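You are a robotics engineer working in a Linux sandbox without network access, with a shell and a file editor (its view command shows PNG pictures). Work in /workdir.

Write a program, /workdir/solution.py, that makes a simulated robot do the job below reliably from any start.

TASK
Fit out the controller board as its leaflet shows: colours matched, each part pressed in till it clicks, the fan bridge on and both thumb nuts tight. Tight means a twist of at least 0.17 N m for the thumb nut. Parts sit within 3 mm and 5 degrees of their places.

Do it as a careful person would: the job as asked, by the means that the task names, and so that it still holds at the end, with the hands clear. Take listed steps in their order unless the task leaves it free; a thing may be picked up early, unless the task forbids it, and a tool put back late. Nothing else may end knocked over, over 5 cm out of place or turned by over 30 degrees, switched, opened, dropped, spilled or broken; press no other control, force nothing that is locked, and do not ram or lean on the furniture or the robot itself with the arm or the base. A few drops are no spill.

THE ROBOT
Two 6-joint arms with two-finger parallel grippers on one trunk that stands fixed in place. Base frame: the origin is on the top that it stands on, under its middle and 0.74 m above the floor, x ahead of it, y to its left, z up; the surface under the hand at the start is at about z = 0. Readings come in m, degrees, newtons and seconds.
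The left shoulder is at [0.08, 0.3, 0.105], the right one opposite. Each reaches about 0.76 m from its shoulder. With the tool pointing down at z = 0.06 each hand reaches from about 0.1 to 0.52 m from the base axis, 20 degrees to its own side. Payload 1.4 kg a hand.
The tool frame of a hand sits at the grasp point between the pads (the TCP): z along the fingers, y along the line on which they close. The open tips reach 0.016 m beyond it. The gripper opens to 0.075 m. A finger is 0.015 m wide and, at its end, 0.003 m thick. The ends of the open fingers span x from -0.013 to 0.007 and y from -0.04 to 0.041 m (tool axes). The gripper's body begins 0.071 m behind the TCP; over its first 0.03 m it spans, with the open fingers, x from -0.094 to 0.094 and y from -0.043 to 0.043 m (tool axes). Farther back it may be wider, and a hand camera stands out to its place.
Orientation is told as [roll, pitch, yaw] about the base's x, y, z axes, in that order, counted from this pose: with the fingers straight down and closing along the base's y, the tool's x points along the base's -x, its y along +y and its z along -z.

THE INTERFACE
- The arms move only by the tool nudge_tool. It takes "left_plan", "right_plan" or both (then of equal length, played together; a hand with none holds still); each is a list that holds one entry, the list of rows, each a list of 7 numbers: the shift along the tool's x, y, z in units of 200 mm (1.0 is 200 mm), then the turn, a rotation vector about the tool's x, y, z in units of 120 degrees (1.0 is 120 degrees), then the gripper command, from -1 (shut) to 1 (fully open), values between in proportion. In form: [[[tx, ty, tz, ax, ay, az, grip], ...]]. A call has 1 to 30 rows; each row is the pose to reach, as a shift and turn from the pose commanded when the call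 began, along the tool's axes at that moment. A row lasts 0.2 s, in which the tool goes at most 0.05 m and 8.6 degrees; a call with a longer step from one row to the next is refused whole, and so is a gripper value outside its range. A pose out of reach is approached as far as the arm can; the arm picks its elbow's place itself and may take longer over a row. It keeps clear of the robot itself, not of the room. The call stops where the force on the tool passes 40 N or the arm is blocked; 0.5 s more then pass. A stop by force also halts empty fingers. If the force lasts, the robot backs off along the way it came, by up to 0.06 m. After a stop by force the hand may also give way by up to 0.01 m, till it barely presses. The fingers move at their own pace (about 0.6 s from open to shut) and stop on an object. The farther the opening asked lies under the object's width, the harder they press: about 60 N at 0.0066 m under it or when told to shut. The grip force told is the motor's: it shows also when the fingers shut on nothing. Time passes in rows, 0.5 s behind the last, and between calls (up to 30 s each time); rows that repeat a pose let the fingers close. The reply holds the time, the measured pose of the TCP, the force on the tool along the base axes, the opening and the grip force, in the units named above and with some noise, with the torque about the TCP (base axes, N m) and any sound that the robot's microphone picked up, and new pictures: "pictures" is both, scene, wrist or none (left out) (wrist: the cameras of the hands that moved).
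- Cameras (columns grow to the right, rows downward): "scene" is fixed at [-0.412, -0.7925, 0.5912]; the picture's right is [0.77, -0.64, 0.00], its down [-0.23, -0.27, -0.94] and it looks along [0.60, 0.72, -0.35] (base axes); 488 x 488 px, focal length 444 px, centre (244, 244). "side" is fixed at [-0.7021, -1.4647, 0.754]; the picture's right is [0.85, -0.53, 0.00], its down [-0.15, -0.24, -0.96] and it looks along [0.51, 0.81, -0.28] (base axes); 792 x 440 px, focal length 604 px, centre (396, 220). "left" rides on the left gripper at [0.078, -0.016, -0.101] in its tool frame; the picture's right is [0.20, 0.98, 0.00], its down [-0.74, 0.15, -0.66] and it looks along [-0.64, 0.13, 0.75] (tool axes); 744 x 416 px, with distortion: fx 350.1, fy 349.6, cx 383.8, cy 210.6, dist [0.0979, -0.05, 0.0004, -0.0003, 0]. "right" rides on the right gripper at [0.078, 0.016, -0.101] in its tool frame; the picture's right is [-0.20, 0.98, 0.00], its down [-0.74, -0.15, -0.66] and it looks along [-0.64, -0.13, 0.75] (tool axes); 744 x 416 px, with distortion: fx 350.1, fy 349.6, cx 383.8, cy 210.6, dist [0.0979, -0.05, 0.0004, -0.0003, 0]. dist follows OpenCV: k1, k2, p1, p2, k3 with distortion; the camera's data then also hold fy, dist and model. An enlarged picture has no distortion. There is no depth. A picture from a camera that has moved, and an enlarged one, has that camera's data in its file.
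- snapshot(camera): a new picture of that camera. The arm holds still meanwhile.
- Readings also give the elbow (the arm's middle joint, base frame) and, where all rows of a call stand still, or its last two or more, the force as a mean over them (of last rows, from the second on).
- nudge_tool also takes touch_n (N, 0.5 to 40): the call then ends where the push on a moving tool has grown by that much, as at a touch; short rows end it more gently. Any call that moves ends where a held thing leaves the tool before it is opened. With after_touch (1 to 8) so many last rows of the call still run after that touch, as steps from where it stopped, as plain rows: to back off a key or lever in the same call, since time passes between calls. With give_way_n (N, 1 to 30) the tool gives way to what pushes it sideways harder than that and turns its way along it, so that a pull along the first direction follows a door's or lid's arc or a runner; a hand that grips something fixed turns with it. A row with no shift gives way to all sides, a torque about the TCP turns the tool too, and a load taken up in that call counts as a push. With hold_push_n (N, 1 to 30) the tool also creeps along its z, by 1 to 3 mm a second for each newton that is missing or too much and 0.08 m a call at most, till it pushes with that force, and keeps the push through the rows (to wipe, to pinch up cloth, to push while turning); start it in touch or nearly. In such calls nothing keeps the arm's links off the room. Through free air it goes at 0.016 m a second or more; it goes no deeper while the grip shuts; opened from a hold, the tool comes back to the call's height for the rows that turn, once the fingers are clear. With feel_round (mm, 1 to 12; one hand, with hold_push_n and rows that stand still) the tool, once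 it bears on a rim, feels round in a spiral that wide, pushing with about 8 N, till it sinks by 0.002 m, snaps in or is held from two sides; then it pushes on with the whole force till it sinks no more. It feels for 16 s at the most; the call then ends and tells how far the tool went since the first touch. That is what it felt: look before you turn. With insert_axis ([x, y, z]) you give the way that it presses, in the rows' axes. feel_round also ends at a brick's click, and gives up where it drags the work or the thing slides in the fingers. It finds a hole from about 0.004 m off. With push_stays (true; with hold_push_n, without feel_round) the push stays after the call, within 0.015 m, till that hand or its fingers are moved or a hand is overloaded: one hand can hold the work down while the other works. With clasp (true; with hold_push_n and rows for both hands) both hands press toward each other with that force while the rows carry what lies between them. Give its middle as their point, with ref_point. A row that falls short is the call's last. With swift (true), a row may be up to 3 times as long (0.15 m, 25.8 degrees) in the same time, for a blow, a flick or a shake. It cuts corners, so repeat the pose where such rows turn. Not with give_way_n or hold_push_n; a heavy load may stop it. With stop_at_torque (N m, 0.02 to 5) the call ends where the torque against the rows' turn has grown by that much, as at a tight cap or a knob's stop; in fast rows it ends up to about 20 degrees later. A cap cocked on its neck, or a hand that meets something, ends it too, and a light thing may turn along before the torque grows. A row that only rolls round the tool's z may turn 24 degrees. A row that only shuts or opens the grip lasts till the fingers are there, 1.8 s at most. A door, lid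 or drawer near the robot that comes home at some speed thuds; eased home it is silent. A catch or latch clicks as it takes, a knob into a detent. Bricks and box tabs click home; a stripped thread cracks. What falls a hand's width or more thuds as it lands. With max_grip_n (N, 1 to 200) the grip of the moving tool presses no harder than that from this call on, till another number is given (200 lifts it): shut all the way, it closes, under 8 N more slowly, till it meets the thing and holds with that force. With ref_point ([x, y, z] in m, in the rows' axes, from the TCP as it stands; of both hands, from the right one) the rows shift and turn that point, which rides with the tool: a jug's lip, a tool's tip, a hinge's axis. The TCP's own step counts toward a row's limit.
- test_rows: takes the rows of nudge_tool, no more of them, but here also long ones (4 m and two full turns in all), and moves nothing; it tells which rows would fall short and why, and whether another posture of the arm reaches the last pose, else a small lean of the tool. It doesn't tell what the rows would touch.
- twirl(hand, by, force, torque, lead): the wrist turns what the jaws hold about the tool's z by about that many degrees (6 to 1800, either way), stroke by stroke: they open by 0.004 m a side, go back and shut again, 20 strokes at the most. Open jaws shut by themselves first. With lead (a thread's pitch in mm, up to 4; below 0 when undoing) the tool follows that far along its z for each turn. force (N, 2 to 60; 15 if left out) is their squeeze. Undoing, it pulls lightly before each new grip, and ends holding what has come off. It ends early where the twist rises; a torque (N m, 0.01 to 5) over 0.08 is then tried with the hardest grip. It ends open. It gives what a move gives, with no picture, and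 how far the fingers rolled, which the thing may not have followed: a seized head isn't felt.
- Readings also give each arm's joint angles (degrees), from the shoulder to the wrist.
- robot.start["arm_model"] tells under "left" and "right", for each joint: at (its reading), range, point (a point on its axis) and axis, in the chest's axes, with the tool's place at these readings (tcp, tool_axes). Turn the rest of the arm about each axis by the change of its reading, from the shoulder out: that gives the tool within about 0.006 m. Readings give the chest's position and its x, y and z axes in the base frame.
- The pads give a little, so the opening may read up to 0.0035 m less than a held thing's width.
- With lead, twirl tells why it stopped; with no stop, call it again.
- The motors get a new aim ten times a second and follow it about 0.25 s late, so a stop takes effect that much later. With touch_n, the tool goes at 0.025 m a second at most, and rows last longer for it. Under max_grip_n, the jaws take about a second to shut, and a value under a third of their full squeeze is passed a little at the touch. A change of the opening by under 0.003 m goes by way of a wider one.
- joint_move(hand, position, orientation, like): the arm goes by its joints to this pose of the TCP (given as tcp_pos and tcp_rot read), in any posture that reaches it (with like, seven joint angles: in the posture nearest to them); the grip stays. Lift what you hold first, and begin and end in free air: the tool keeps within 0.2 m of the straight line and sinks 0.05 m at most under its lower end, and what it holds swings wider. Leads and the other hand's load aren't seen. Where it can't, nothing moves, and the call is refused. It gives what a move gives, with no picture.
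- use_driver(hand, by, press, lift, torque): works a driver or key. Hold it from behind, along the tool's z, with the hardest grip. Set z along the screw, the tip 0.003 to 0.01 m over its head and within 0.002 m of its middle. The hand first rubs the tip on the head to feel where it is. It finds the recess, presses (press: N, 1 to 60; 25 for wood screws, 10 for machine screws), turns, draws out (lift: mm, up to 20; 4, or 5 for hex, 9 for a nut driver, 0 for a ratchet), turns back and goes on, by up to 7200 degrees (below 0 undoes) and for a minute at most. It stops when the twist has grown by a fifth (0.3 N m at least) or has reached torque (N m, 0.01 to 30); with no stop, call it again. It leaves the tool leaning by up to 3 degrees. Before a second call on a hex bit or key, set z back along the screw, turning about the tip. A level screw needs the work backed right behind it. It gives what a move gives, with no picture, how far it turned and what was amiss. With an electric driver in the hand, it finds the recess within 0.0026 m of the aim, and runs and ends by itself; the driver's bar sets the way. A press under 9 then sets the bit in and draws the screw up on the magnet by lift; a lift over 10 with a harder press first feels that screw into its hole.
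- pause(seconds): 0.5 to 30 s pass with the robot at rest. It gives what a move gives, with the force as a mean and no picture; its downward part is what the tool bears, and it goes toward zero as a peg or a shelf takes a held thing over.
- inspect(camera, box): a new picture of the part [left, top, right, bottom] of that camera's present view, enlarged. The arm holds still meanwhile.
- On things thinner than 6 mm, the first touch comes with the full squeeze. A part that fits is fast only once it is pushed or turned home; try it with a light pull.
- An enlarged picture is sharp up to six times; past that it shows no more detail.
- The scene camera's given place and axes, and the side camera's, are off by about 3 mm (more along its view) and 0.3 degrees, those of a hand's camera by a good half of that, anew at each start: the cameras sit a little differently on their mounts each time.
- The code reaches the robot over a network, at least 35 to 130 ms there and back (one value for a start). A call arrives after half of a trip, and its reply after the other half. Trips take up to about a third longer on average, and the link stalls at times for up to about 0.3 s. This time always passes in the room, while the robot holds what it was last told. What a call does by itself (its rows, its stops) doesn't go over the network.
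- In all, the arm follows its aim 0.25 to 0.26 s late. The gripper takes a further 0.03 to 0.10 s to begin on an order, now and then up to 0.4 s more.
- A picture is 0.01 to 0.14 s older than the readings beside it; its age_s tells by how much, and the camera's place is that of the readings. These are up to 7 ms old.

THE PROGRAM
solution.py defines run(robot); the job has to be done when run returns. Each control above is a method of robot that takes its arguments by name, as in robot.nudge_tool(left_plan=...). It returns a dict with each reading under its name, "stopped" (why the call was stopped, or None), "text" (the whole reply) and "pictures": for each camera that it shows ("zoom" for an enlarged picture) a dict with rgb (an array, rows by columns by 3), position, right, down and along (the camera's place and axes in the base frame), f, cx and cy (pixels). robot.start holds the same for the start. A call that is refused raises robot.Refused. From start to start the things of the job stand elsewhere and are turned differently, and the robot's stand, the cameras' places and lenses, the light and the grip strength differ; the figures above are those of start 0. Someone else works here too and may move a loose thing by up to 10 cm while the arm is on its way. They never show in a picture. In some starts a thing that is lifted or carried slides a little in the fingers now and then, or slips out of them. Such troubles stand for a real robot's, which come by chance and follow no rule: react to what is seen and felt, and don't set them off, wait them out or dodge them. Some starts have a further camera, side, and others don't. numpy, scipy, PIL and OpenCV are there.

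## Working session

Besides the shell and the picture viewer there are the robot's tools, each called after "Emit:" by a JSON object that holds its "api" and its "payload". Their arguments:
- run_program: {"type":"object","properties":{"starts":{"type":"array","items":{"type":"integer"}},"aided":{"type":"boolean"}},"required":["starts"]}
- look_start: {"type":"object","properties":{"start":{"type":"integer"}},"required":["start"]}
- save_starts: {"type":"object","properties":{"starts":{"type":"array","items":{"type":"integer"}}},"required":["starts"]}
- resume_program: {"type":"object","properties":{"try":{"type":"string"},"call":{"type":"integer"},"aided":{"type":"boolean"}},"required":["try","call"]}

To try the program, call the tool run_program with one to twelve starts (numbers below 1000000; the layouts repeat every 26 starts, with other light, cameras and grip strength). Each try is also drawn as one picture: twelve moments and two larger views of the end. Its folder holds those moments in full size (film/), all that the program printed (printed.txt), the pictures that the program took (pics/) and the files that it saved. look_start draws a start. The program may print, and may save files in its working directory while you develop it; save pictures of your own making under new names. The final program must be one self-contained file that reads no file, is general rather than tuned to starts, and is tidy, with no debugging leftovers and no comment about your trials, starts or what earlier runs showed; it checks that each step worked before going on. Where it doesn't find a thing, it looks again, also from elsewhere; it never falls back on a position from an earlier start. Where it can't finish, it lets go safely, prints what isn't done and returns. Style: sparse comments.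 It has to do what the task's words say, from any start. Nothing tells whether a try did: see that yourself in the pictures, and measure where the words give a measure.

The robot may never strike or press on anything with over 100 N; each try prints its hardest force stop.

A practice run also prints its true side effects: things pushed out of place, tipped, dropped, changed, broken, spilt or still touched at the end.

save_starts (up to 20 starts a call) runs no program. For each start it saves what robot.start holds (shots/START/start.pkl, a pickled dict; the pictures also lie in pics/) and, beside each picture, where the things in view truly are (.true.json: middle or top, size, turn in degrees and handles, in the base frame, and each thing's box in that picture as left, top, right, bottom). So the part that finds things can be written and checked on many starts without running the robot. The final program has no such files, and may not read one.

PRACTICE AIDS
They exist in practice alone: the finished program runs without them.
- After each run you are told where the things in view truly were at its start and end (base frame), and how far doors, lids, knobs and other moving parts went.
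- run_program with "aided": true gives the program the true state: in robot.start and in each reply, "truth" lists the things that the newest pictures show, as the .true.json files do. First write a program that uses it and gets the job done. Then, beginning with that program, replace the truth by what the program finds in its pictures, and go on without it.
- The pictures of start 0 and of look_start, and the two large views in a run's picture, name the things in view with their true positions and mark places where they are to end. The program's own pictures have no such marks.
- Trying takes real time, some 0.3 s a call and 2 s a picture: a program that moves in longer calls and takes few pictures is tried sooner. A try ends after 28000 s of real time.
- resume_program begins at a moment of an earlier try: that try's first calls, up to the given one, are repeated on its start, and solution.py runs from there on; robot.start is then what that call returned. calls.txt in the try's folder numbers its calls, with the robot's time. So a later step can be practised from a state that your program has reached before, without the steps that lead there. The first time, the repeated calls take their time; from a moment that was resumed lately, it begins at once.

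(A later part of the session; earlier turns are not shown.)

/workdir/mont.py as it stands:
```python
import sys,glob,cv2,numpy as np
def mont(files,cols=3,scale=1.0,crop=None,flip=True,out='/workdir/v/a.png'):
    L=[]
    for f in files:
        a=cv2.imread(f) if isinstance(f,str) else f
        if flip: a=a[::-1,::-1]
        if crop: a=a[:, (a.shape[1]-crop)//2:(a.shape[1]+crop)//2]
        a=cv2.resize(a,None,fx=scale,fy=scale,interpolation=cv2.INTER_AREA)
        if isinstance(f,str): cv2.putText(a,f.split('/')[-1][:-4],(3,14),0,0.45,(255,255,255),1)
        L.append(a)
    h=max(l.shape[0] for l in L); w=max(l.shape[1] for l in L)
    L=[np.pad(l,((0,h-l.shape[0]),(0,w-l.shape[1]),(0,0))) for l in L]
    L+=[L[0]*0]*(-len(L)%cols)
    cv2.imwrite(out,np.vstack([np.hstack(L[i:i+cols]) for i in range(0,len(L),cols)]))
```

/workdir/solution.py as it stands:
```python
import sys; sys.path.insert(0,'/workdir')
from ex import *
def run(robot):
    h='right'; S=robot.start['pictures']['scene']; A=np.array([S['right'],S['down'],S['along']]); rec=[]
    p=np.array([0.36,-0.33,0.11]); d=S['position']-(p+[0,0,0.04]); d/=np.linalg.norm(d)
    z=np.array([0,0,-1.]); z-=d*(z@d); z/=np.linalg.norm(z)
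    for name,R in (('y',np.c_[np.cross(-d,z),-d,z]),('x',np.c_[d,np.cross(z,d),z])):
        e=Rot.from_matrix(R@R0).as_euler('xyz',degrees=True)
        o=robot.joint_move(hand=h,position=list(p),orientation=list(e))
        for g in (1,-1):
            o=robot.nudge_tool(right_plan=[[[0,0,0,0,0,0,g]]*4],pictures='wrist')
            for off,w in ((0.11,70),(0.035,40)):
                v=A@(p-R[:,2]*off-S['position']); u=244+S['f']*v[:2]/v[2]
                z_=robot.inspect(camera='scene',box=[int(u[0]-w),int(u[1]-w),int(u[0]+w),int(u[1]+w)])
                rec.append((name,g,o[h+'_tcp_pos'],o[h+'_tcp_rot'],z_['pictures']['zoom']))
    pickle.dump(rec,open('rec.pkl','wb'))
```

View /workdir/v/a.png

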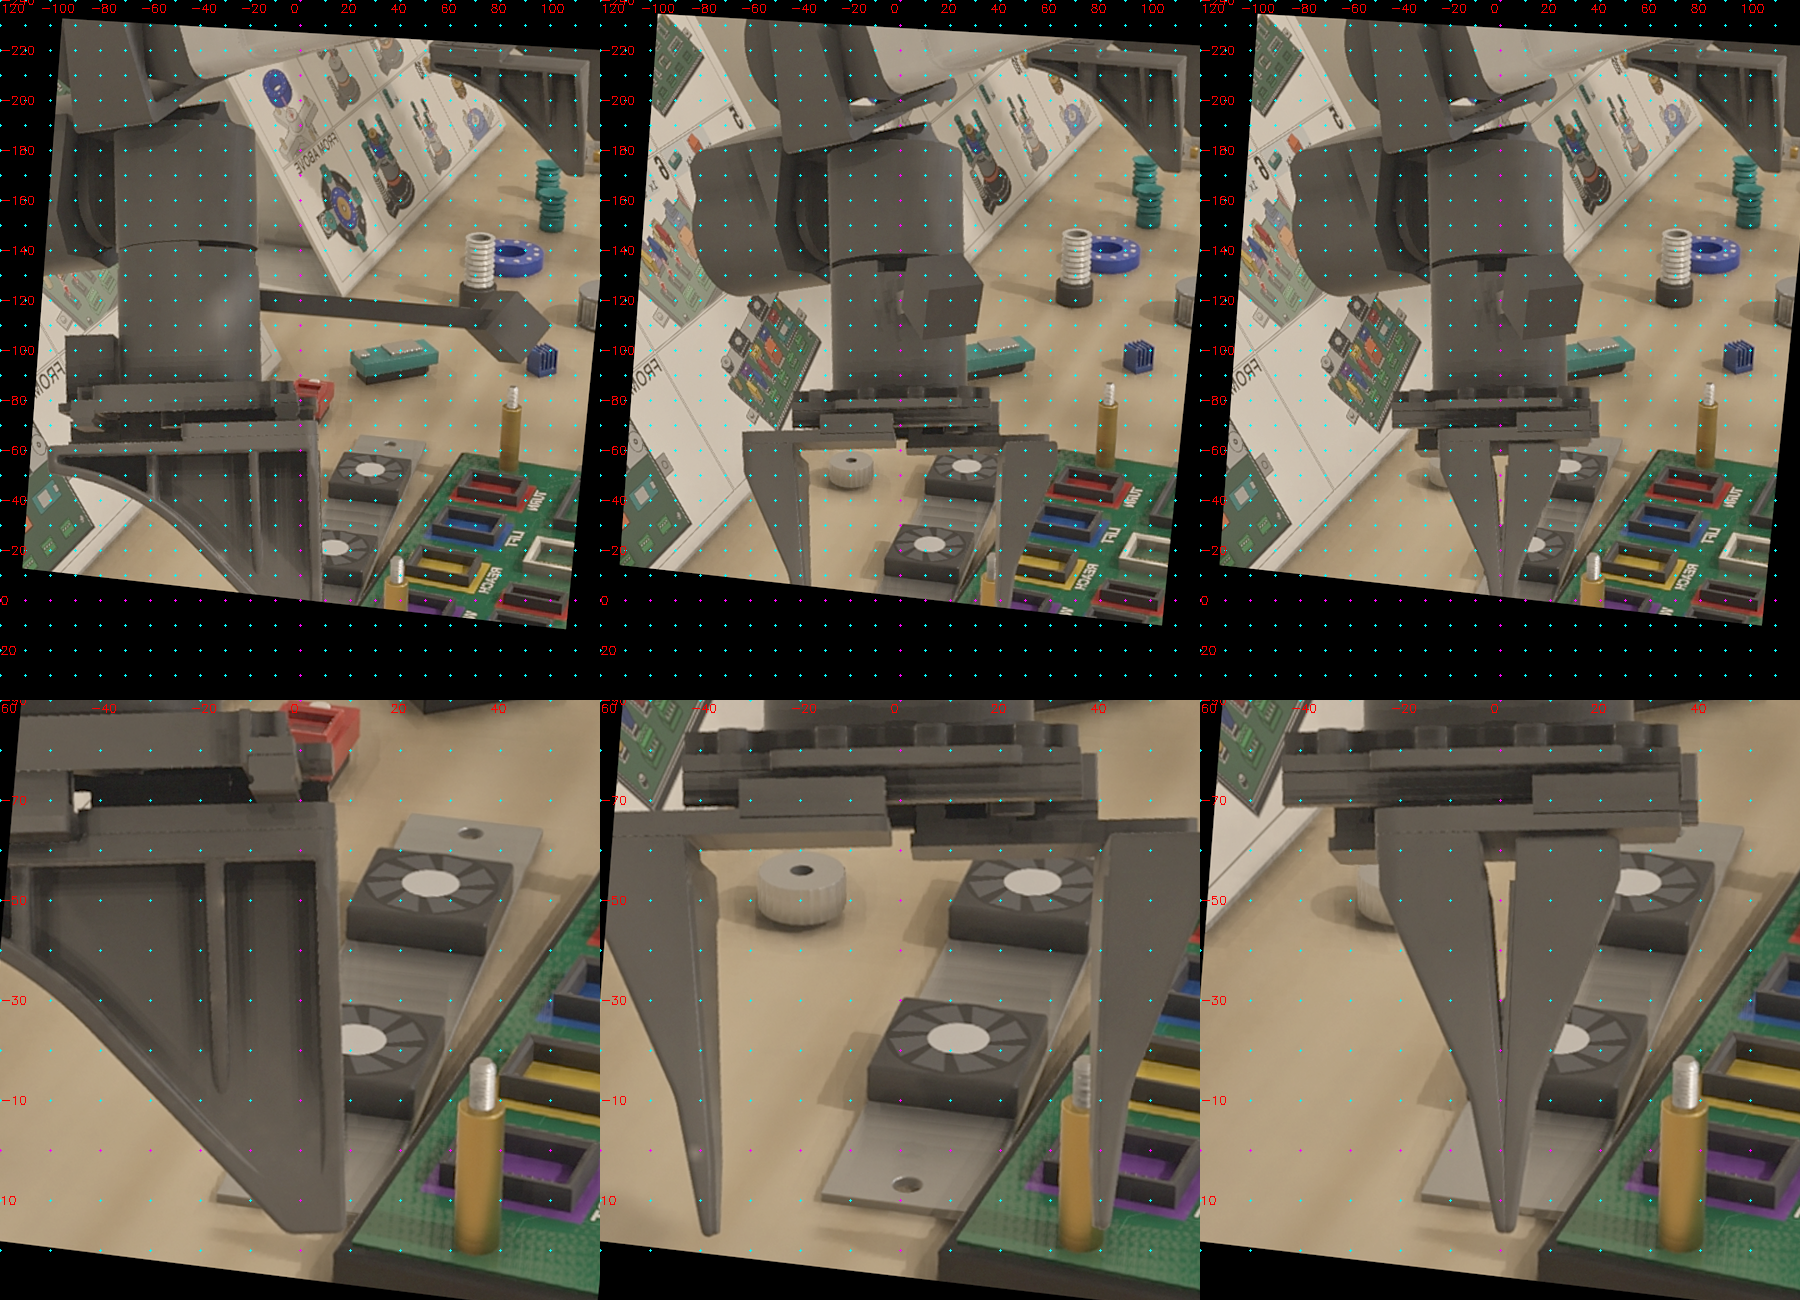

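```bash
cd /workdir
mkdir -p src; cat > src/a_geo.py <<'EOF'
"""Fits out the arm controller board, guided by the hand cameras."""
import itertools

import cv2
import numpy as np
from scipy import ndimage
from scipy.optimize import least_squares
from scipy.spatial import ConvexHull
from scipy.spatial.transform import Rotation

MM = 1e-3
DEG = np.pi / 180
X, Y, Z = np.eye(3)
DOWN = np.diag([-1.0, 1.0, -1.0])


# ---------------------------------------------------------------- geometry

def unit(v):
    return v / np.maximum(np.linalg.norm(v, axis=-1, keepdims=True), 1e-12)


def cross(a, b):
    return a[..., [1, 2, 0]] * b[..., [2, 0, 1]] - a[..., [2, 0, 1]] * b[..., [1, 2, 0]]


def rot(vector):
    return cv2.Rodrigues(np.asarray(vector, float))[0]


def rotvec(matrix):
    return Rotation.from_matrix(matrix[:3, :3]).as_rotvec()


def frame(rotation=None, place=(0, 0, 0)):
    pose = np.eye(4)
    if rotation is not None:
        pose[:3, :3] = rotation
    pose[:3, 3] = place
    return pose


def inv(pose):
    return frame(pose[:3, :3].T, -pose[:3, :3].T @ pose[:3, 3])


def apply(pose, points):
    return np.asarray(points) @ pose[:3, :3].T + pose[:3, 3]


def shifted(pose, shift):
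    return frame(pose[:3, :3], pose[:3, 3] + shift)


def stepped(pose, step):
    """The pose shifted by step[:3] and turned about its own origin by step[3:]."""
    return frame(rot(step[3:]) @ pose[:3, :3], pose[:3, 3] + step[:3])


def step_between(start, end):
    return np.r_[end[:3, 3] - start[:3, 3], rotvec(end[:3, :3] @ start[:3, :3].T)]


def yaw_of(pose):
    return np.arctan2(pose[1, 0], pose[0, 0])


def wrapped(angle):
    return (angle + np.pi) % (2 * np.pi) - np.pi


def nearest_rotation(matrix):
    left, _, right = np.linalg.svd(matrix)
    return left @ right


# ---------------------------------------------------------------- solids

PALETTE = {
    "wood": (190, 160, 115), "red": (180, 42, 34), "blue": (40, 65, 145),
    "yellow": (205, 160, 40), "purple": (100, 45, 125), "green": (65, 150, 70),
    "teal": (35, 130, 115), "orange": (215, 100, 40), "pcb": (50, 95, 60),
    "black": (45, 42, 38), "white": (215, 205, 180), "steel": (160, 152, 135),
    "brass": (150, 115, 40), "finger": (70, 66, 58),
}
COLOUR = {name: index for index, name in enumerate(PALETTE)}


class Piece:
    """A convex solid of one colour; its corners are given in mm."""

    def __init__(self, corners, colour, bevel=0.0, traced=True):
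        self.corners = np.array(corners, float) * MM
        self.colour, self.bevel, self.traced = COLOUR[colour], bevel * MM, traced
        hull = ConvexHull(self.corners)
        _, first = np.unique(hull.equations.round(6) + 0.0, axis=0, return_index=True)
        self.planes = hull.equations[first]
        normals = hull.equations[:, :3]
        self.edges = [
            (*self.corners[np.delete(hull.simplices[i], k)], normals[i], normals[j])
            for i, row in enumerate(hull.neighbors) for k, j in enumerate(row)
            if j > i and normals[i] @ normals[j] < 0.9999]


def prism(outline, z0, z1, colour, **options):
    return Piece([(x, y, z) for x, y in outline for z in (z0, z1)], colour, **options)


def rectangle(width, depth, x=0.0, y=0.0):
    return [(x + i * width / 2, y + j * depth / 2) for i, j in ((1, 1), (-1, 1), (-1, -1), (1, -1))]


def box(width, depth, z0, z1, colour, x=0.0, y=0.0, **options):
    return prism(rectangle(width, depth, x, y), z0, z1, colour, **options)


def disc(diameter, z0, z1, colour, x=0.0, y=0.0, sides=12, **options):
    angles = np.arange(sides) * 2 * np.pi / sides
    radius = diameter / 2 * 3 / (1 + 2 * np.cos(np.pi / sides))
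    outline = np.c_[x + radius * np.cos(angles), y + radius * np.sin(angles)]
    return prism(outline, z0, z1, colour, **options)


def keyed_foot(width, depth, height, key, colour):
    outline = rectangle(width, depth)[1:] + [(width / 2, depth / 2 - key), (width / 2 - key, depth / 2)]
    return prism(outline, 0, height, colour)


def socket(width, depth, z0, z1, colour, x=0.0, y=0.0, wall=3.0, lead=2.0):
    """Four walls whose tops slope inward; width and depth are the outer sizes."""
    outer = rectangle(width, depth, x, y)
    inner = rectangle(width - 2 * wall, depth - 2 * wall, x, y)
    return [Piece([(*outer[k], z) for k in (i - 1, i) for z in (z0, z1)]
                  + [(*inner[k], z) for k in (i - 1, i) for z in (z0, z1 - lead)], colour)
            for i in range(4)]


class Shape:
    """A rigid union of pieces, with points along its edges for tracking and for clearance."""

    def __init__(self, pieces, spacing=1.5):
        self.planes = np.tile([0.0, 0, 0, -1], (len(pieces), max(len(p.planes) for p in pieces), 1))
        for row, piece in zip(self.planes, pieces):
            row[:len(piece.planes)] = piece.planes
        self.colours = np.array([p.colour for p in pieces])
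        self.centres = np.array([(p.corners.min(0) + p.corners.max(0)) / 2 for p in pieces])
        self.radii = np.array([np.linalg.norm(p.corners - c, axis=1).max()
                               for p, c in zip(pieces, self.centres)])
        self.corners = np.vstack([p.corners for p in pieces])
        self.centre = (self.corners.min(0) + self.corners.max(0)) / 2
        self.radius = np.linalg.norm(self.corners - self.centre, axis=1).max()
        rows = []
        for piece in pieces:
            for a, b, n1, n2 in piece.edges:
                length = np.linalg.norm(b - a)
                count = int(round(length / (spacing * MM) + 0.3))
                rows += [np.r_[a + (b - a) * (k + 0.5) / count, (b - a) / length, n1, n2,
                               piece.bevel, piece.traced, piece.colour] for k in range(count)]
        rows = np.array(rows)
        self.points = np.vstack([rows[:, :3], self.corners])
        self.trace = rows[rows[:, 13] > 0]

    def cast(self, origin, rays):
        """Distance, colour and face normal of each unit ray's first hit."""
        reach, colour, normal = np.full(len(rays), np.inf), np.zeros(len(rays), int), np.zeros(rays.shape)
        to_centres = self.centres - origin
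        miss = (to_centres ** 2).sum(1) - np.maximum(rays @ to_centres.T, 0) ** 2
        ray, piece = np.nonzero(miss < self.radii ** 2)
        height = (self.planes[..., :3] @ origin + self.planes[..., 3])[piece]
        slope = np.einsum("pfk,pk->pf", self.planes[piece, :, :3], rays[ray])
        crossing = -height / np.where(np.abs(slope) < 1e-9, 1e-9, slope)
        entries = np.where(slope <= -1e-9, crossing, -np.inf)
        entry = entries.max(1)
        hit = np.flatnonzero((entry < np.where(slope > -1e-9, crossing, np.inf).min(1)) & (entry > 0))
        hit = hit[np.argsort(-entry[hit])]
        reach[ray[hit]] = entry[hit]
        colour[ray[hit]] = self.colours[piece[hit]]
        normal[ray[hit]] = self.planes[piece[hit], entries[hit].argmax(1), :3]
        return reach, colour, normal

    def distance(self, points, limit):
        """A lower bound of the least distance from the points to the shape, up to the limit."""
        points = points[((points - self.centre) ** 2).sum(1) < (self.radius + limit) ** 2]
        point, piece = np.nonzero(((points[:, None] - self.centres) ** 2).sum(2) < (self.radii + limit) ** 2)
        planes = self.planes[piece]
        heights = np.einsum("pfk,pk->pf", planes[..., :3], points[point]) + planes[..., 3]
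        return heights.max(1).min(initial=limit)


def cast(bodies, origin, rays):
    """First hits among (shape, pose) bodies: distance, colour, normal and the body's index."""
    reach, colour = np.full(len(rays), np.inf), np.zeros(len(rays), int)
    normal, owner = np.zeros(rays.shape), np.full(len(rays), -1)
    for index, (shape, pose) in enumerate(bodies):
        to_centre = apply(pose, shape.centre) - origin
        near = np.flatnonzero(to_centre @ to_centre - np.maximum(rays @ to_centre, 0) ** 2 < shape.radius ** 2)
        if len(near):
            far, tint, face = shape.cast(apply(inv(pose), origin), rays[near] @ pose[:3, :3])
            first = far < reach[near]
            near = near[first]
            reach[near], colour[near], owner[near] = far[first], tint[first], index
            normal[near] = face[first] @ pose[:3, :3].T
    return reach, colour, normal, owner
EOF
cat > src/c_track.py <<'EOF'


# ---------------------------------------------------------------- pictures and edge tracking

TONE_AXES = np.array([[0.707, -0.707, 0], [0.408, 0.408, -0.816], [0.2, 0.2, 0.2]], np.float32).T


def tone(rgb):
    """Two log-chroma values and a weakened log-brightness."""
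    return np.log(np.asarray(rgb, np.float32) + 12) @ TONE_AXES


TONES = tone(list(PALETTE.values()))


def camera_frame(picture):
    axes = np.array([picture["right"], picture["down"], picture["along"]]).T
    return frame(nearest_rotation(axes), picture["position"])


class View:
    """A colour-balanced picture with its lens and its camera's pose in the room."""

    def __init__(self, picture, pose, gains):
        self.image = picture["rgb"].astype(np.float32) * np.float32(gains)
        self.size = np.array(self.image.shape[1::-1])
        self.focal = np.array([picture["f"], picture.get("fy", picture["f"])])
        self.centre = np.array([picture["cx"], picture["cy"]]) - 0.5
        self.lens = np.array(picture.get("dist", np.zeros(5)), float)
        self.pose = pose

    def _bend(self, flat):
        k1, k2, p1, p2, _ = self.lens
        x, y = flat[..., 0], flat[..., 1]
        r2 = np.minimum(x * x + y * y, 2.0)
        radial = flat * (k1 * r2 + k2 * r2 * r2)[..., None]
        return radial + np.stack([2 * p1 * x * y + p2 * (r2 + 2 * x * x), p1 * (r2 + 2 * y * y) + 2 * p2 * x * y], -1)

    def project(self, points):
        local = apply(inv(self.pose), points)
        flat = local[..., :2] / np.maximum(local[..., 2:], 1e-3)
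        return (flat + self._bend(flat)) * self.focal + self.centre

    def rays(self, pixels):
        bent = flat = (pixels - self.centre) / self.focal
        for _ in range(4 if self.lens.any() else 0):
            flat = bent - self._bend(flat)
        return unit(np.concatenate([flat, np.ones_like(flat[..., :1])], -1)) @ self.pose[:3, :3].T

    def inside(self, pixels, margin=3):
        return ((pixels > margin) & (pixels < self.size - 1 - margin)).all(-1)

    def sample(self, pixels):
        return cv2.remap(self.image, np.float32(pixels), None, cv2.INTER_LINEAR, borderMode=cv2.BORDER_REPLICATE)

    def pixel_size(self, point):
        return np.linalg.norm(point - self.pose[:3, 3]) / self.focal[0]


def likeness(tones, colours):
    """How much the tones look like the palette's colours, from 0 to 1, however they are lit."""
    wanted = TONES[colours]
    strength = np.linalg.norm(wanted[..., :2], axis=-1)
    towards = wanted[..., :2] / np.maximum(strength, 1e-6)[..., None]
    offset = tones - wanted
    along = offset[..., 0] * towards[..., 0] + offset[..., 1] * towards[..., 1]
    across = offset[..., 0] * towards[..., 1] - offset[..., 1] * towards[..., 0]
    error = ((along / (0.12 + 0.3 * strength)) ** 2 + (across / (0.12 + 0.08 * strength)) ** 2
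             + (offset[..., 2] / 0.4) ** 2)
    return np.exp(-error / 2)


class Outline:
    """The edges of a body that a view should show, with the colours on their two sides."""

    def __init__(self, view, shape, pose, others):
        self.view = view
        rows, turn, eye = shape.trace, pose[:3, :3], view.pose[:3, 3]
        sight = unit(rows[:, :3] - apply(inv(pose), eye))
        n1, n2 = rows[:, 6:9], rows[:, 9:12]
        front1, front2 = (n1 * sight).sum(1) < 0, (n2 * sight).sum(1) < 0
        rim = front1 != front2
        keep = rim | (front1 & ((n1 * n2).sum(1) < 0.8))
        keep &= view.inside(view.project(apply(pose, rows[:, :3])))
        keep &= np.abs((rows[:, 3:6] * sight).sum(1)) < 0.97
        rows, sight, n1, n2, rim = rows[keep], sight[keep], n1[keep], n2[keep], rim[keep]
        outward = unit(cross(rows[:, 3:6], sight))
        outward *= np.sign((outward * (n1 + n2)).sum(1) + 1e-9)[:, None]
        sharp = apply(pose, rows[:, :3])
        pixels = view.project(sharp)
        tangent = unit(view.project(sharp + rows[:, 3:6] @ turn.T * 1e-4) - pixels)
        normals = np.c_[tangent[:, 1], -tangent[:, 0]]
        normals *= np.sign(((view.project(sharp + outward @ turn.T * 1e-4) - pixels) * normals).sum(1))[:, None]
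        aside = np.clip(0.5 * MM / view.pixel_size(apply(pose, shape.centre)), 1.2, 3.0)
        rays = view.rays(np.vstack([pixels, pixels - aside * normals, pixels + aside * normals]))
        reach, colour, face, _ = (np.split(a, 3) for a in cast([(shape, pose)] + others, eye, rays))
        depth = np.linalg.norm(sharp - eye, axis=1)
        stepped_back = np.minimum(reach[2], 9) > depth + 3 * MM
        shaded = ((face[1] * face[2]).sum(1) < 0.8) | stepped_back
        keep = (reach[0] > depth - 0.4 * MM) & (np.abs(reach[1] - depth) < 4 * MM) & (reach[2] > depth - 4 * MM)
        keep &= (colour[1] != colour[2]) | shaded
        rounded = rows[:, :3] + rows[:, 12:13] * (np.where(rim[:, None], outward, unit(n1 + n2)) - n1 - n2)
        self.points, self.normals = rounded[keep], normals[keep]
        self.inner, self.outer = colour[1][keep], colour[2][keep]

    def search(self, pose, span):
        """Looks across each edge for its place; gives the pixels found and their weights."""
        view, count = self.view, len(self.points)
        if not count:
            return np.zeros((0, 2)), np.zeros(0)
        world = apply(pose, self.points)
        span = max(span / view.pixel_size(world.mean(0)), 2.0)
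        stride = max(span / 12, 0.75)
        half = int(np.ceil(span / stride))
        offsets = np.arange(-half - 3, half + 4) * stride
        pixels = view.project(world)
        colours = view.sample(pixels[:, None] + offsets[:, None] * self.normals[:, None])
        tones = tone(colours)
        change = (tones[:, 1:-5] + tones[:, 2:-4] - tones[:, 4:-2] - tones[:, 5:-1]) / 2
        expected = TONES[self.inner] - TONES[self.outer]
        same = (self.inner == self.outer)[:, None]
        contrast = np.where(same, np.abs(change[..., 2]), (change * unit(expected)[:, None]).sum(2))
        contrast = np.clip(contrast / np.where(same, 0.35, 0.1 + 0.5 * np.linalg.norm(expected, axis=1)[:, None]), 0, 1.5)
        match = ((0.1 + 0.9 * likeness(tones[:, :-6], self.inner[:, None]))
                 * (0.4 + 0.6 * likeness(tones[:, 6:], self.outer[:, None])))
        score = contrast * match
        best = (score * np.exp(-0.7 * (offsets[3:-3] / span) ** 2)).argmax(1)
        rows = np.arange(count)[:, None]
        window = colours[rows, best[:, None] + np.arange(7)]
        slope = (np.diff(window, axis=1) * unit(window[:, 5] - window[:, 1])[:, None]).sum(2)
        slope = np.maximum(slope - 0.3 * slope.max(1, keepdims=True), 0) ** 2 + 1e-9
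        found = offsets[best + 3] + stride * (slope @ (np.arange(6) - 2.5)) / slope.sum(1)
        weights = np.minimum(score[rows[:, 0], best], 1.0) * view.inside(pixels)
        return pixels + found[:, None] * self.normals, np.where(weights > 0.08, weights, 0)

    def errors(self, pose, pixels):
        """The distances to the pixels found, in metres, and how a step of the pose changes them."""
        view = self.view
        world = apply(pose, self.points)
        local = apply(inv(view.pose), world)
        scale = local[:, 2] / view.focal[0]
        errors = ((pixels - view.project(world)) * self.normals).sum(1) * scale
        push = np.c_[self.normals, -(self.normals * local[:, :2]).sum(1) / local[:, 2]] @ view.pose[:3, :3].T
        return errors, np.c_[push, cross(world - pose[:3, 3], push)], scale


class Fit:
    """A body's pose, drawn from a guess onto the edges in the views."""

    def __init__(self, views, shape, guess, doubt, others=(), spans=(4, 2, 1, 0.6)):
        self.pose, self.quality, self.count = guess, 0.0, 0
        prior = np.diag(1 / np.square(doubt))
        self.information = np.zeros((6, 6))
        traced_at = None
        for span in np.array(spans) * MM:
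            if traced_at is None or np.abs(step_between(traced_at, self.pose) * [1, 1, 1, .03, .03, .03]).max() > MM:
                outlines = [Outline(view, shape, self.pose, list(others)) for view in views]
                outlines, traced_at = [o for o in outlines if len(o.points)], self.pose
            if not outlines:
                return
            found = [o.search(self.pose, span) for o in outlines]
            strength = np.concatenate([weights for _, weights in found])
            for softness in (0.6, 0.3, 0.2):
                errors, slopes, scale = map(np.concatenate, zip(*(
                    o.errors(self.pose, pixels) for o, (pixels, _) in zip(outlines, found))))
                noise = 0.1 * MM + 0.5 * scale
                agreement = 1 / (1 + (errors / np.maximum(softness * span, noise)) ** 2) ** 2
                weights = strength * agreement / (3 * np.maximum(0.1 * span, noise)) ** 2
                self.information = slopes.T @ (slopes * weights[:, None])
                pull = slopes.T @ (weights * errors) - prior @ step_between(guess, self.pose)
                self.pose = stepped(self.pose, np.linalg.solve(self.information + prior, pull))
            marked = np.concatenate([o.inner != o.outer for o in outlines])
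            close = (strength > 0.15) & (np.abs(errors) < 0.25 * MM + scale)
            self.count = int(close.sum())
            self.quality = (close * np.where(marked, 1, 0.2)).sum() / (np.where(marked, 1, 0.2).sum() + 3)
            self.outlines, self.found = outlines, found
EOF
cat > dv.py <<'EOF'
import json,cv2,numpy as np,glob,pickle,time
np.set_printoptions(precision=2,suppress=True,linewidth=170)
def loadpic(f):
    d=json.load(open(f[:-4]+'.json')); d['rgb']=cv2.imread(f)[...,::-1].copy(); return d
def load_src(g,upto='z'):
    for f in sorted(glob.glob('/workdir/src/*.py')):
        if f.split('/')[-1][0]<=upto: exec(compile(open(f).read(),f,'exec'),g)
def draw(view,fits,sc=2,crop=None):
    im=np.clip(view.image,0,255).astype(np.uint8)[...,::-1]
    im=cv2.resize(im,None,fx=sc,fy=sc,interpolation=cv2.INTER_CUBIC); allp=[]
    for F in fits:
        for o,(px,w) in zip(getattr(F,'outlines',[]),getattr(F,'found',[])):
            if o.view is not view: continue
            P=view.project(o.points@F.pose[:3,:3].T+F.pose[:3,3]); e=np.abs(((px-P)*o.normals).sum(1)); allp.append(P)
            for p,ww,ee in zip(P,w,e):
                c=(255,255,0) if ww>0.15 and ee<1.3 else (255,0,255) if ww>0.15 else (0,0,0)
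                cv2.circle(im,tuple(int(a) for a in (p+0.5)*sc*8-4),8,c,-1,cv2.LINE_AA,3)
    if crop and allp:
        P=np.vstack(allp); c=((P.min(0)+P.max(0))/2*sc).astype(int); r=int((P.max(0)-P.min(0)).max()*sc*0.62)+8
        im=np.pad(im,((r,r),(r,r),(0,0)))[c[1]:c[1]+2*r,c[0]:c[0]+2*r]; im=cv2.resize(im,(crop,crop),interpolation=cv2.INTER_AREA)
    return im
EOF
cat > fitboard.py <<'EOF'
from dv import *
load_src(globals(),'c')
from mont import mont
P0=dict(W=220,D=140,bw=224,bd=144,bh=1.6,dv=44,dp=45,pw=30,pd=40,dw=24,dd=33,sh=7,wall=3,lead=2,
  cu=-63,cv=-8.5,cw=52,cd=23,ru=-2,rv=-8,rw=27.5,fu=38,fp=26,fv=-8,fw=12,fd=29,fpw=18,fpd=35,tu=0,tp=45,tv=-52,tw=25,td=16,th=7,su=100,sv=44,sd=10,sz=36,sz2=48,H=9)
def board(p):
    g=type('o',(),p); L=[box(g.bw,g.bd,-g.H,-g.bh,'black'),box(g.W,g.D,-g.bh,0,'pcb')]; kw=dict(wall=g.wall,lead=g.lead)
    for i,c in enumerate(('red','blue','yellow','purple')):
        u=(i-1.5)*g.dp; L+=[box(g.pw,g.pd,0,0.05,c,u,g.dv)]+socket(g.dw,g.dd,0,g.sh,'black',u,g.dv,**kw)
        L+=socket(g.tw,g.td,0,g.th,'green',g.tu+(i-1.5)*g.tp,g.tv,**kw)
    for i,c in enumerate(('red','blue','yellow')):
        u=g.fu+i*g.fp; L+=[box(g.fpw,g.fpd,0,0.05,c,u,g.fv)]+socket(g.fw,g.fd,0,g.sh,'black',u,g.fv,**kw)
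    L+=socket(g.cw,g.cd,0,g.sh,'black',g.cu,g.cv,**kw)+socket(g.rw,g.rw,0,g.sh,'white',g.ru,g.rv,**kw)
    for k in (-1,1): L+=[disc(g.sd,0,g.sz,'brass',k*g.su,g.sv),disc(6,g.sz,g.sz2,'steel',k*g.su,g.sv)]
    return L
def fingers(gap):
    L=[]
    for k in (1,-1):
        y=lambda t:k*(gap/2+t)
        L+=[Piece([(x,y(t),z) for x,z,T in ((8,17,3.5),(-4,17,3.5),(8,-10,8),(-31,-10,8)) for t in (-0.8,T)],'finger'),
            Piece([(x,y(t),z) for x,z,T in ((8,-10,8),(-31,-10,8),(8,-70,27),(-98,-70,27),(-80,-45,10)) for t in (-0.8,T)],'finger')]
    return Shape(L+[box(106,90,-88,-59,'finger',-45)],5)
def stops(run):
    out=[]
    for f in sorted(glob.glob(f'runs/{run}/pics/*.png')):
        n=f.split('/')[-1]
        if n.startswith('000'): continue
        if 'zoom' not in n: out.append((n[4:-4],[f]))
        elif out: out[-1][1].append(f)
    return out
def mount(h):
    k=1 if h=='left' else -1
    return frame(nearest_rotation(np.array([[0.2*k,0.98,0],[-0.74,0.15*k,-0.66],[-0.64,0.13*k,0.75]]).T),[0.078,-0.016*k,-0.101])
GAIN={'right':(1,1,1),'left':(0.85,0.93,0.97)}
if __name__=='__main__':
    B0=frame(rot(Z*-88.3*DEG),[0.3225,-0.0895,0.009]); sh=Shape(board(P0),3); ims=[]; S=[]
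    for h,fs in stops('006_start0')[:10]:
        V=[View(p,camera_frame(p),GAIN[h]) for p in map(loadpic,fs)]
        oth=[(fingers(75),V[0].pose@inv(mount(h)))]
        t=time.time(); F=Fit(V[:1],sh,B0,[.01]*3+[.05]*3,oth,spans=(12,8,5,3,2,1)); t=time.time()-t
        print(h,fs[0][-13:],t,F.quality,F.count,step_between(B0,F.pose)*[1e3,1e3,1e3,57,57,57])
        ims.append(draw(V[0],[F],1.3)); S.append((h,fs,F.pose))
    pickle.dump(S,open('v/bstops.pkl','wb'))
    mont(ims[:6],2)
EOF
python3 fitboard.py
```

```text
right 027_right.png 0.17210078239440918 0.5161191280319313 834 [-1.58 -5.73  6.69  0.76 -0.18  0.2 ]
right 032_right.png 0.16515779495239258 0.5332575326890279 928 [-0.22 -2.18  4.44  0.74 -0.57  0.34]
right 036_right.png 0.12618756294250488 0.5431402699470357 799 [ 1.17 -7.23  6.2   0.98 -0.83  0.43]
right 040_right.png 0.20493555068969727 0.5791931508626282 1081 [-4.14 -2.44  5.06  1.21  0.01  0.7 ]
right 045_right.png 0.17058348655700684 0.5660884765362377 1082 [-1.23  0.88  4.85  1.42 -0.03  0.39]
right 049_right.png 0.13713455200195312 0.6177130044843048 969 [-0.72 -2.86  8.2  -0.21  1.26 -0.16]
right 054_right.png 0.11279749870300293 0.5184567754227197 557 [ 2.23 -0.65  5.03  1.72 -0.3   1.4 ]
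left /060_left.png 0.15150237083435059 0.5233938547486034 762 [-1.57  0.67  5.32  0.01  2.13 -5.2 ]
left /064_left.png 0.16878175735473633 0.5038621509209744 880 [ 1.47  0.65  7.72  1.5   2.5  -4.57]
left /069_left.png 0.18358159065246582 0.5041420118343195 884 [ 4.11  1.36  2.63  1.52  1.67 -4.08]
```

View /workdir/v/a.png

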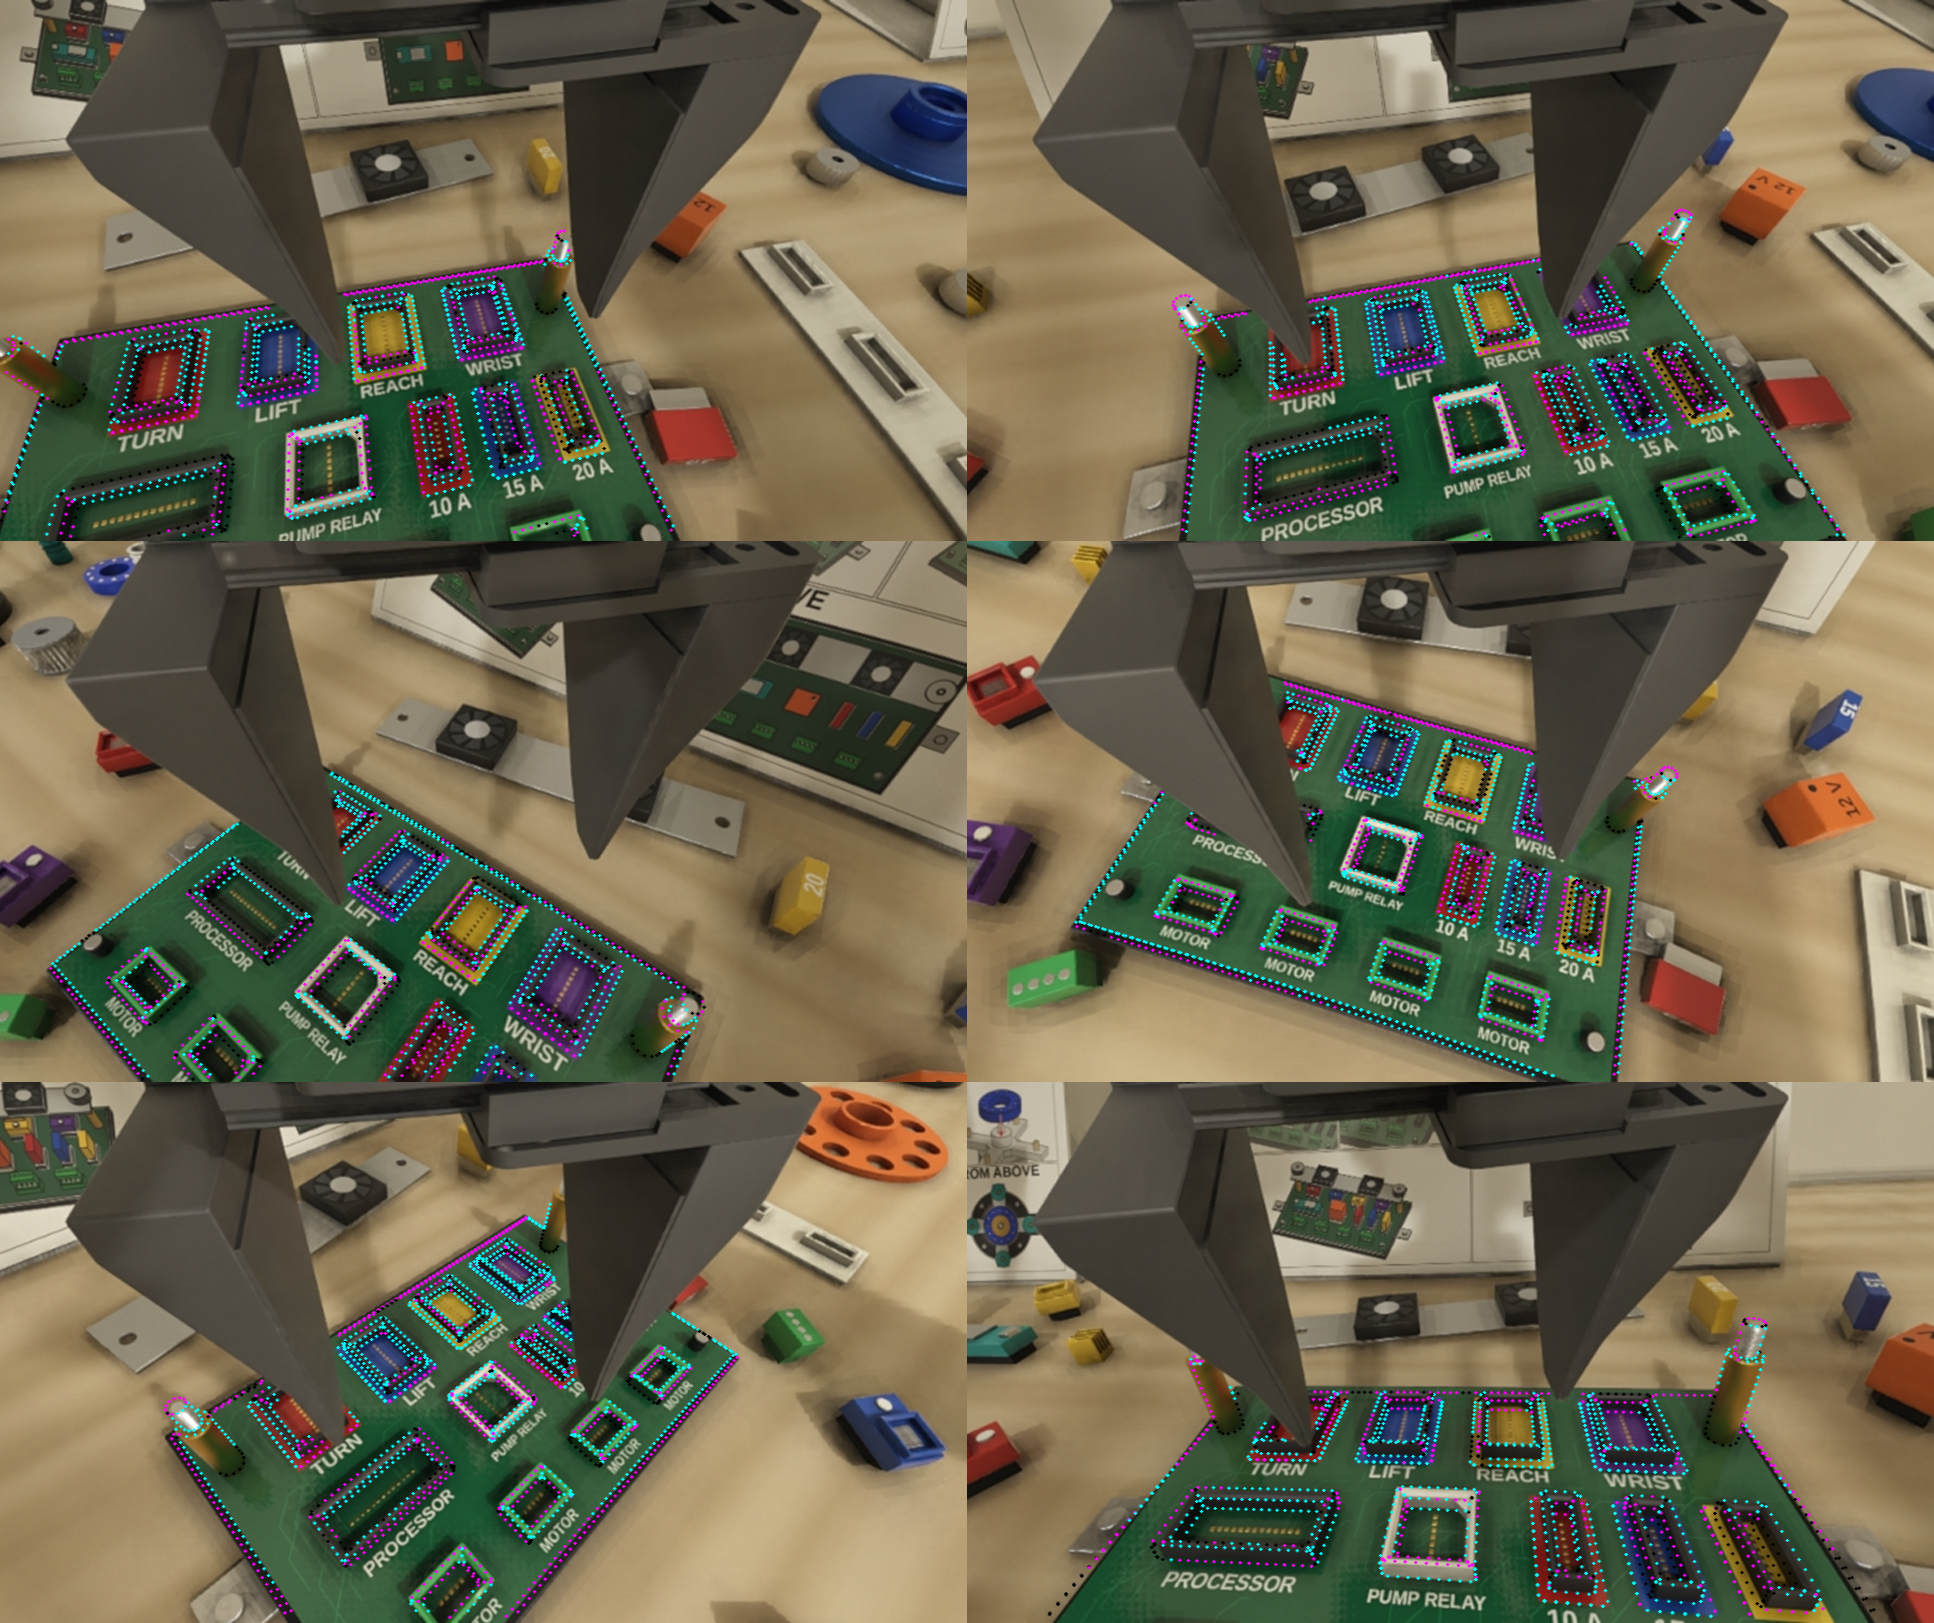

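```bash
cd /workdir; cat > fitter.py <<'EOF'
from dv import *
load_src(globals(),'c')
from scipy.spatial import cKDTree
def fit_params(model,P,stops,free,spacing,rounds=(2,1.5,1,0.8,0.6,0.5),doubt=[.01]*3+[.05]*3,marked_only=False,sig=3.0):
    """stops: list of [views,pose,others]"""
    P=dict(P); P00=dict(P)
    for span in rounds:
        L=model(P); sh=Shape(L,spacing); C=np.vstack([p.corners for p in L]); off=np.cumsum([0]+[len(p.corners) for p in L])
        idx=[];pts=[]
        for p,o in zip(L,off):
            for a,b,n1,n2 in p.edges:
                ia=o+np.linalg.norm(p.corners-a,axis=1).argmin(); ib=o+np.linalg.norm(p.corners-b,axis=1).argmin()
                n=int(round(np.linalg.norm(b-a)/(spacing*MM)+0.3))
                for k in range(n): t=(k+.5)/n; idx.append((ia,ib,t)); pts.append(a+(b-a)*t)
        idx=np.array(idx); tree=cKDTree(pts)
        dC=np.stack([(np.vstack([p.corners for p in model({**P,k:P[k]+0.01})])-C)/0.01 for k in free],-1)
        H=np.eye(len(free))/sig**2; g=-np.array([P[k]-P00[k] for k in free])/sig**2; Q=[]
        for s in stops:
            F=Fit(s[0],sh,s[1],doubt,s[2],spans=(span*1.5,span)); s[1]=F.pose; Q.append(F.quality)
            if len(s)>3: s[3]=F
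            else: s.append(F)
            Js=[];es=[];ws=[]
            for o,(px,w) in zip(F.outlines,F.found):
                e,J,sc=o.errors(F.pose,px); i=idx[tree.query(o.points)[1]]; t=i[:,2,None,None]
                dP=dC[i[:,0].astype(int)]*(1-t)+dC[i[:,1].astype(int)]*t
                Jp=np.einsum('nk,nkp->np',J[:,:3]@F.pose[:3,:3],dP); noise=0.05*MM+0.5*sc
                w=w/(1+(e/np.maximum(noise,0.5*span*MM))**2)**2/(3*noise)**2
                if marked_only: w=w*np.where(o.inner!=o.outer,1,0.1)
                Js.append(np.c_[J,Jp]); es.append(e); ws.append(w)
            J=np.vstack(Js); e=np.concatenate(es); w=np.concatenate(ws); A=J.T@(J*w[:,None]); b=J.T@(w*e)
            Ai=np.linalg.inv(A[:6,:6]+np.diag(1/np.square(doubt)))
            H+=A[6:,6:]-A[6:,:6]@Ai@A[:6,6:]; g+=b[6:]-A[6:,:6]@Ai@b[:6]
        d=np.linalg.solve(H,g)
        for k,x in zip(free,d): P[k]+=float(np.clip(x,-1.5,1.5))
        print(span,np.round(np.mean(Q),3),np.abs(d).max().round(2))
    sd=np.sqrt(np.diag(np.linalg.inv(H)))
    print(', '.join(f'{k}={P[k]:.2f}({s:.2f})' for k,s in zip(free,sd)))
    return P
EOF
cat > fb2.py <<'EOF'
from fitboard import *
from fitter import fit_params
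S=[]
for h,fs,pose in pickle.load(open('v/bstops.pkl','rb')):
    V=[View(p,camera_frame(p),GAIN[h]) for p in map(loadpic,fs)]
    S.append([V,pose,[(fingers(75),V[0].pose@inv(mount(h)))]])
P=fit_params(board,P0,S,[k for k in P0 if k not in('dp',)],2.5,rounds=(3,3,2,2,1.5,1,0.8,0.6,0.5,0.5))
pickle.dump(P,open('v/bP.pkl','wb'))
B0=frame(rot(Z*-88.3*DEG),[0.3225,-0.0895,0.009])
for s in S:
    print(step_between(B0,s[1])*[1e3,1e3,1e3,57,57,57], [ (step_between(s[1],Fit([v],Shape(board(P),2.5),s[1],[.01]*3+[.05]*3,s[2],spans=(1,.6)).pose)*1e3)[:3].round(1) for v in s[0][:3]])
mont([draw(S[i][0][j],[S[i][3]],1.3) for i,j in ((0,2),(1,2),(3,3),(9,3))],2)
EOF
python3 fb2.py
```

```text
3 0.46 4.45
3 0.736 3.85
2 0.789 2.1
2 0.811 1.06
1.5 0.819 0.11
1 0.825 0.08
0.8 0.826 0.03
0.6 0.826 0.04
0.5 0.826 0.02
0.5 0.825 0.01
W=219.26(0.09), D=140.99(0.07), bw=226.64(0.11), bd=148.29(0.10), bh=2.90(0.08), dv=43.05(0.03), pw=30.54(0.04), pd=40.48(0.06), dw=23.22(0.04), dd=33.05(0.05), sh=6.73(0.04), wall=2.55(0.02), lead=1.11(0.04), cu=-64.59(0.04), cv=-7.81(0.04), cw=50.60(0.07), cd=21.37(0.05), ru=-3.91(0.03), rv=-7.87(0.04), rw=27.24(0.03), fu=37.17(0.03), fp=27.39(0.02), fv=-7.84(0.04), fw=11.50(0.04), fd=29.12(0.07), fpw=18.78(0.05), fpd=35.49(0.07), tu=-0.00(0.04), tp=44.99(0.03), tv=-50.93(0.04), tw=25.25(0.05), td=16.48(0.04), th=6.69(0.08), su=99.78(0.06), sv=43.02(0.09), sd=10.58(0.11), sz=37.48(0.13), sz2=47.42(0.23), H=3.38(0.38)
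[-1.28 -6.53  5.57  1.25 -1.12  0.53] [array([0. , 0.4, 0.1]), array([-0.1,  0. ,  0.1]), array([-0., -0., -0.])]
[-0.37 -2.51  4.44  1.45 -0.78  0.77] [array([ 0. ,  0. , -0.1]), array([-0.,  0.,  0.]), array([ 0.,  0., -0.])]
[ 1.48 -7.01  4.74  1.4  -0.97  0.59] [array([ 0. , -0.1, -0. ]), array([-0.,  0.,  0.]), array([-0. , -0. ,  0.1])]
[-3.6  -2.53  4.68  1.86 -0.32  0.7 ] [array([-0.1,  0.1, -0. ]), array([-0. ,  0. ,  0.2]), array([ 0. ,  0. , -0.2])]
[-1.22  0.7   5.11  1.73 -0.78  0.82] [array([-0.,  0., -0.]), array([0. , 0.1, 0.2]), array([0.1, 0. , 0.1])]
[ 0.97 -4.03  6.06  0.81 -1.43  0.79] [array([-0.1,  0.2,  0.2]), array([ 0.2, -0.1, -0.2]), array([ 0.1,  0.1, -0.2])]
[ 2.16 -0.1   3.45  1.93 -0.69  0.92] [array([-0.1, -0. ,  0. ]), array([-0. , -0.1,  0.2]), array([ 0.,  0., -0.])]
[-2.23 -0.35  6.44  1.59  2.1  -4.1 ] [array([-0. ,  0.1,  0. ]), array([-0. ,  0. ,  0.1]), array([-0. , -0. ,  0.7])]
[ 1.47  0.68  7.64  1.57  1.98 -4.3 ] [array([0.1, 0. , 0.2]), array([0. , 0.1, 0.3]), array([-0. ,  0.1,  0.2])]
[ 4.7   1.71  2.64  1.58  1.04 -3.77] [array([0. , 0. , 0.1]), array([-0., -0.,  0.]), array([ 0., -0.,  0.])]
```

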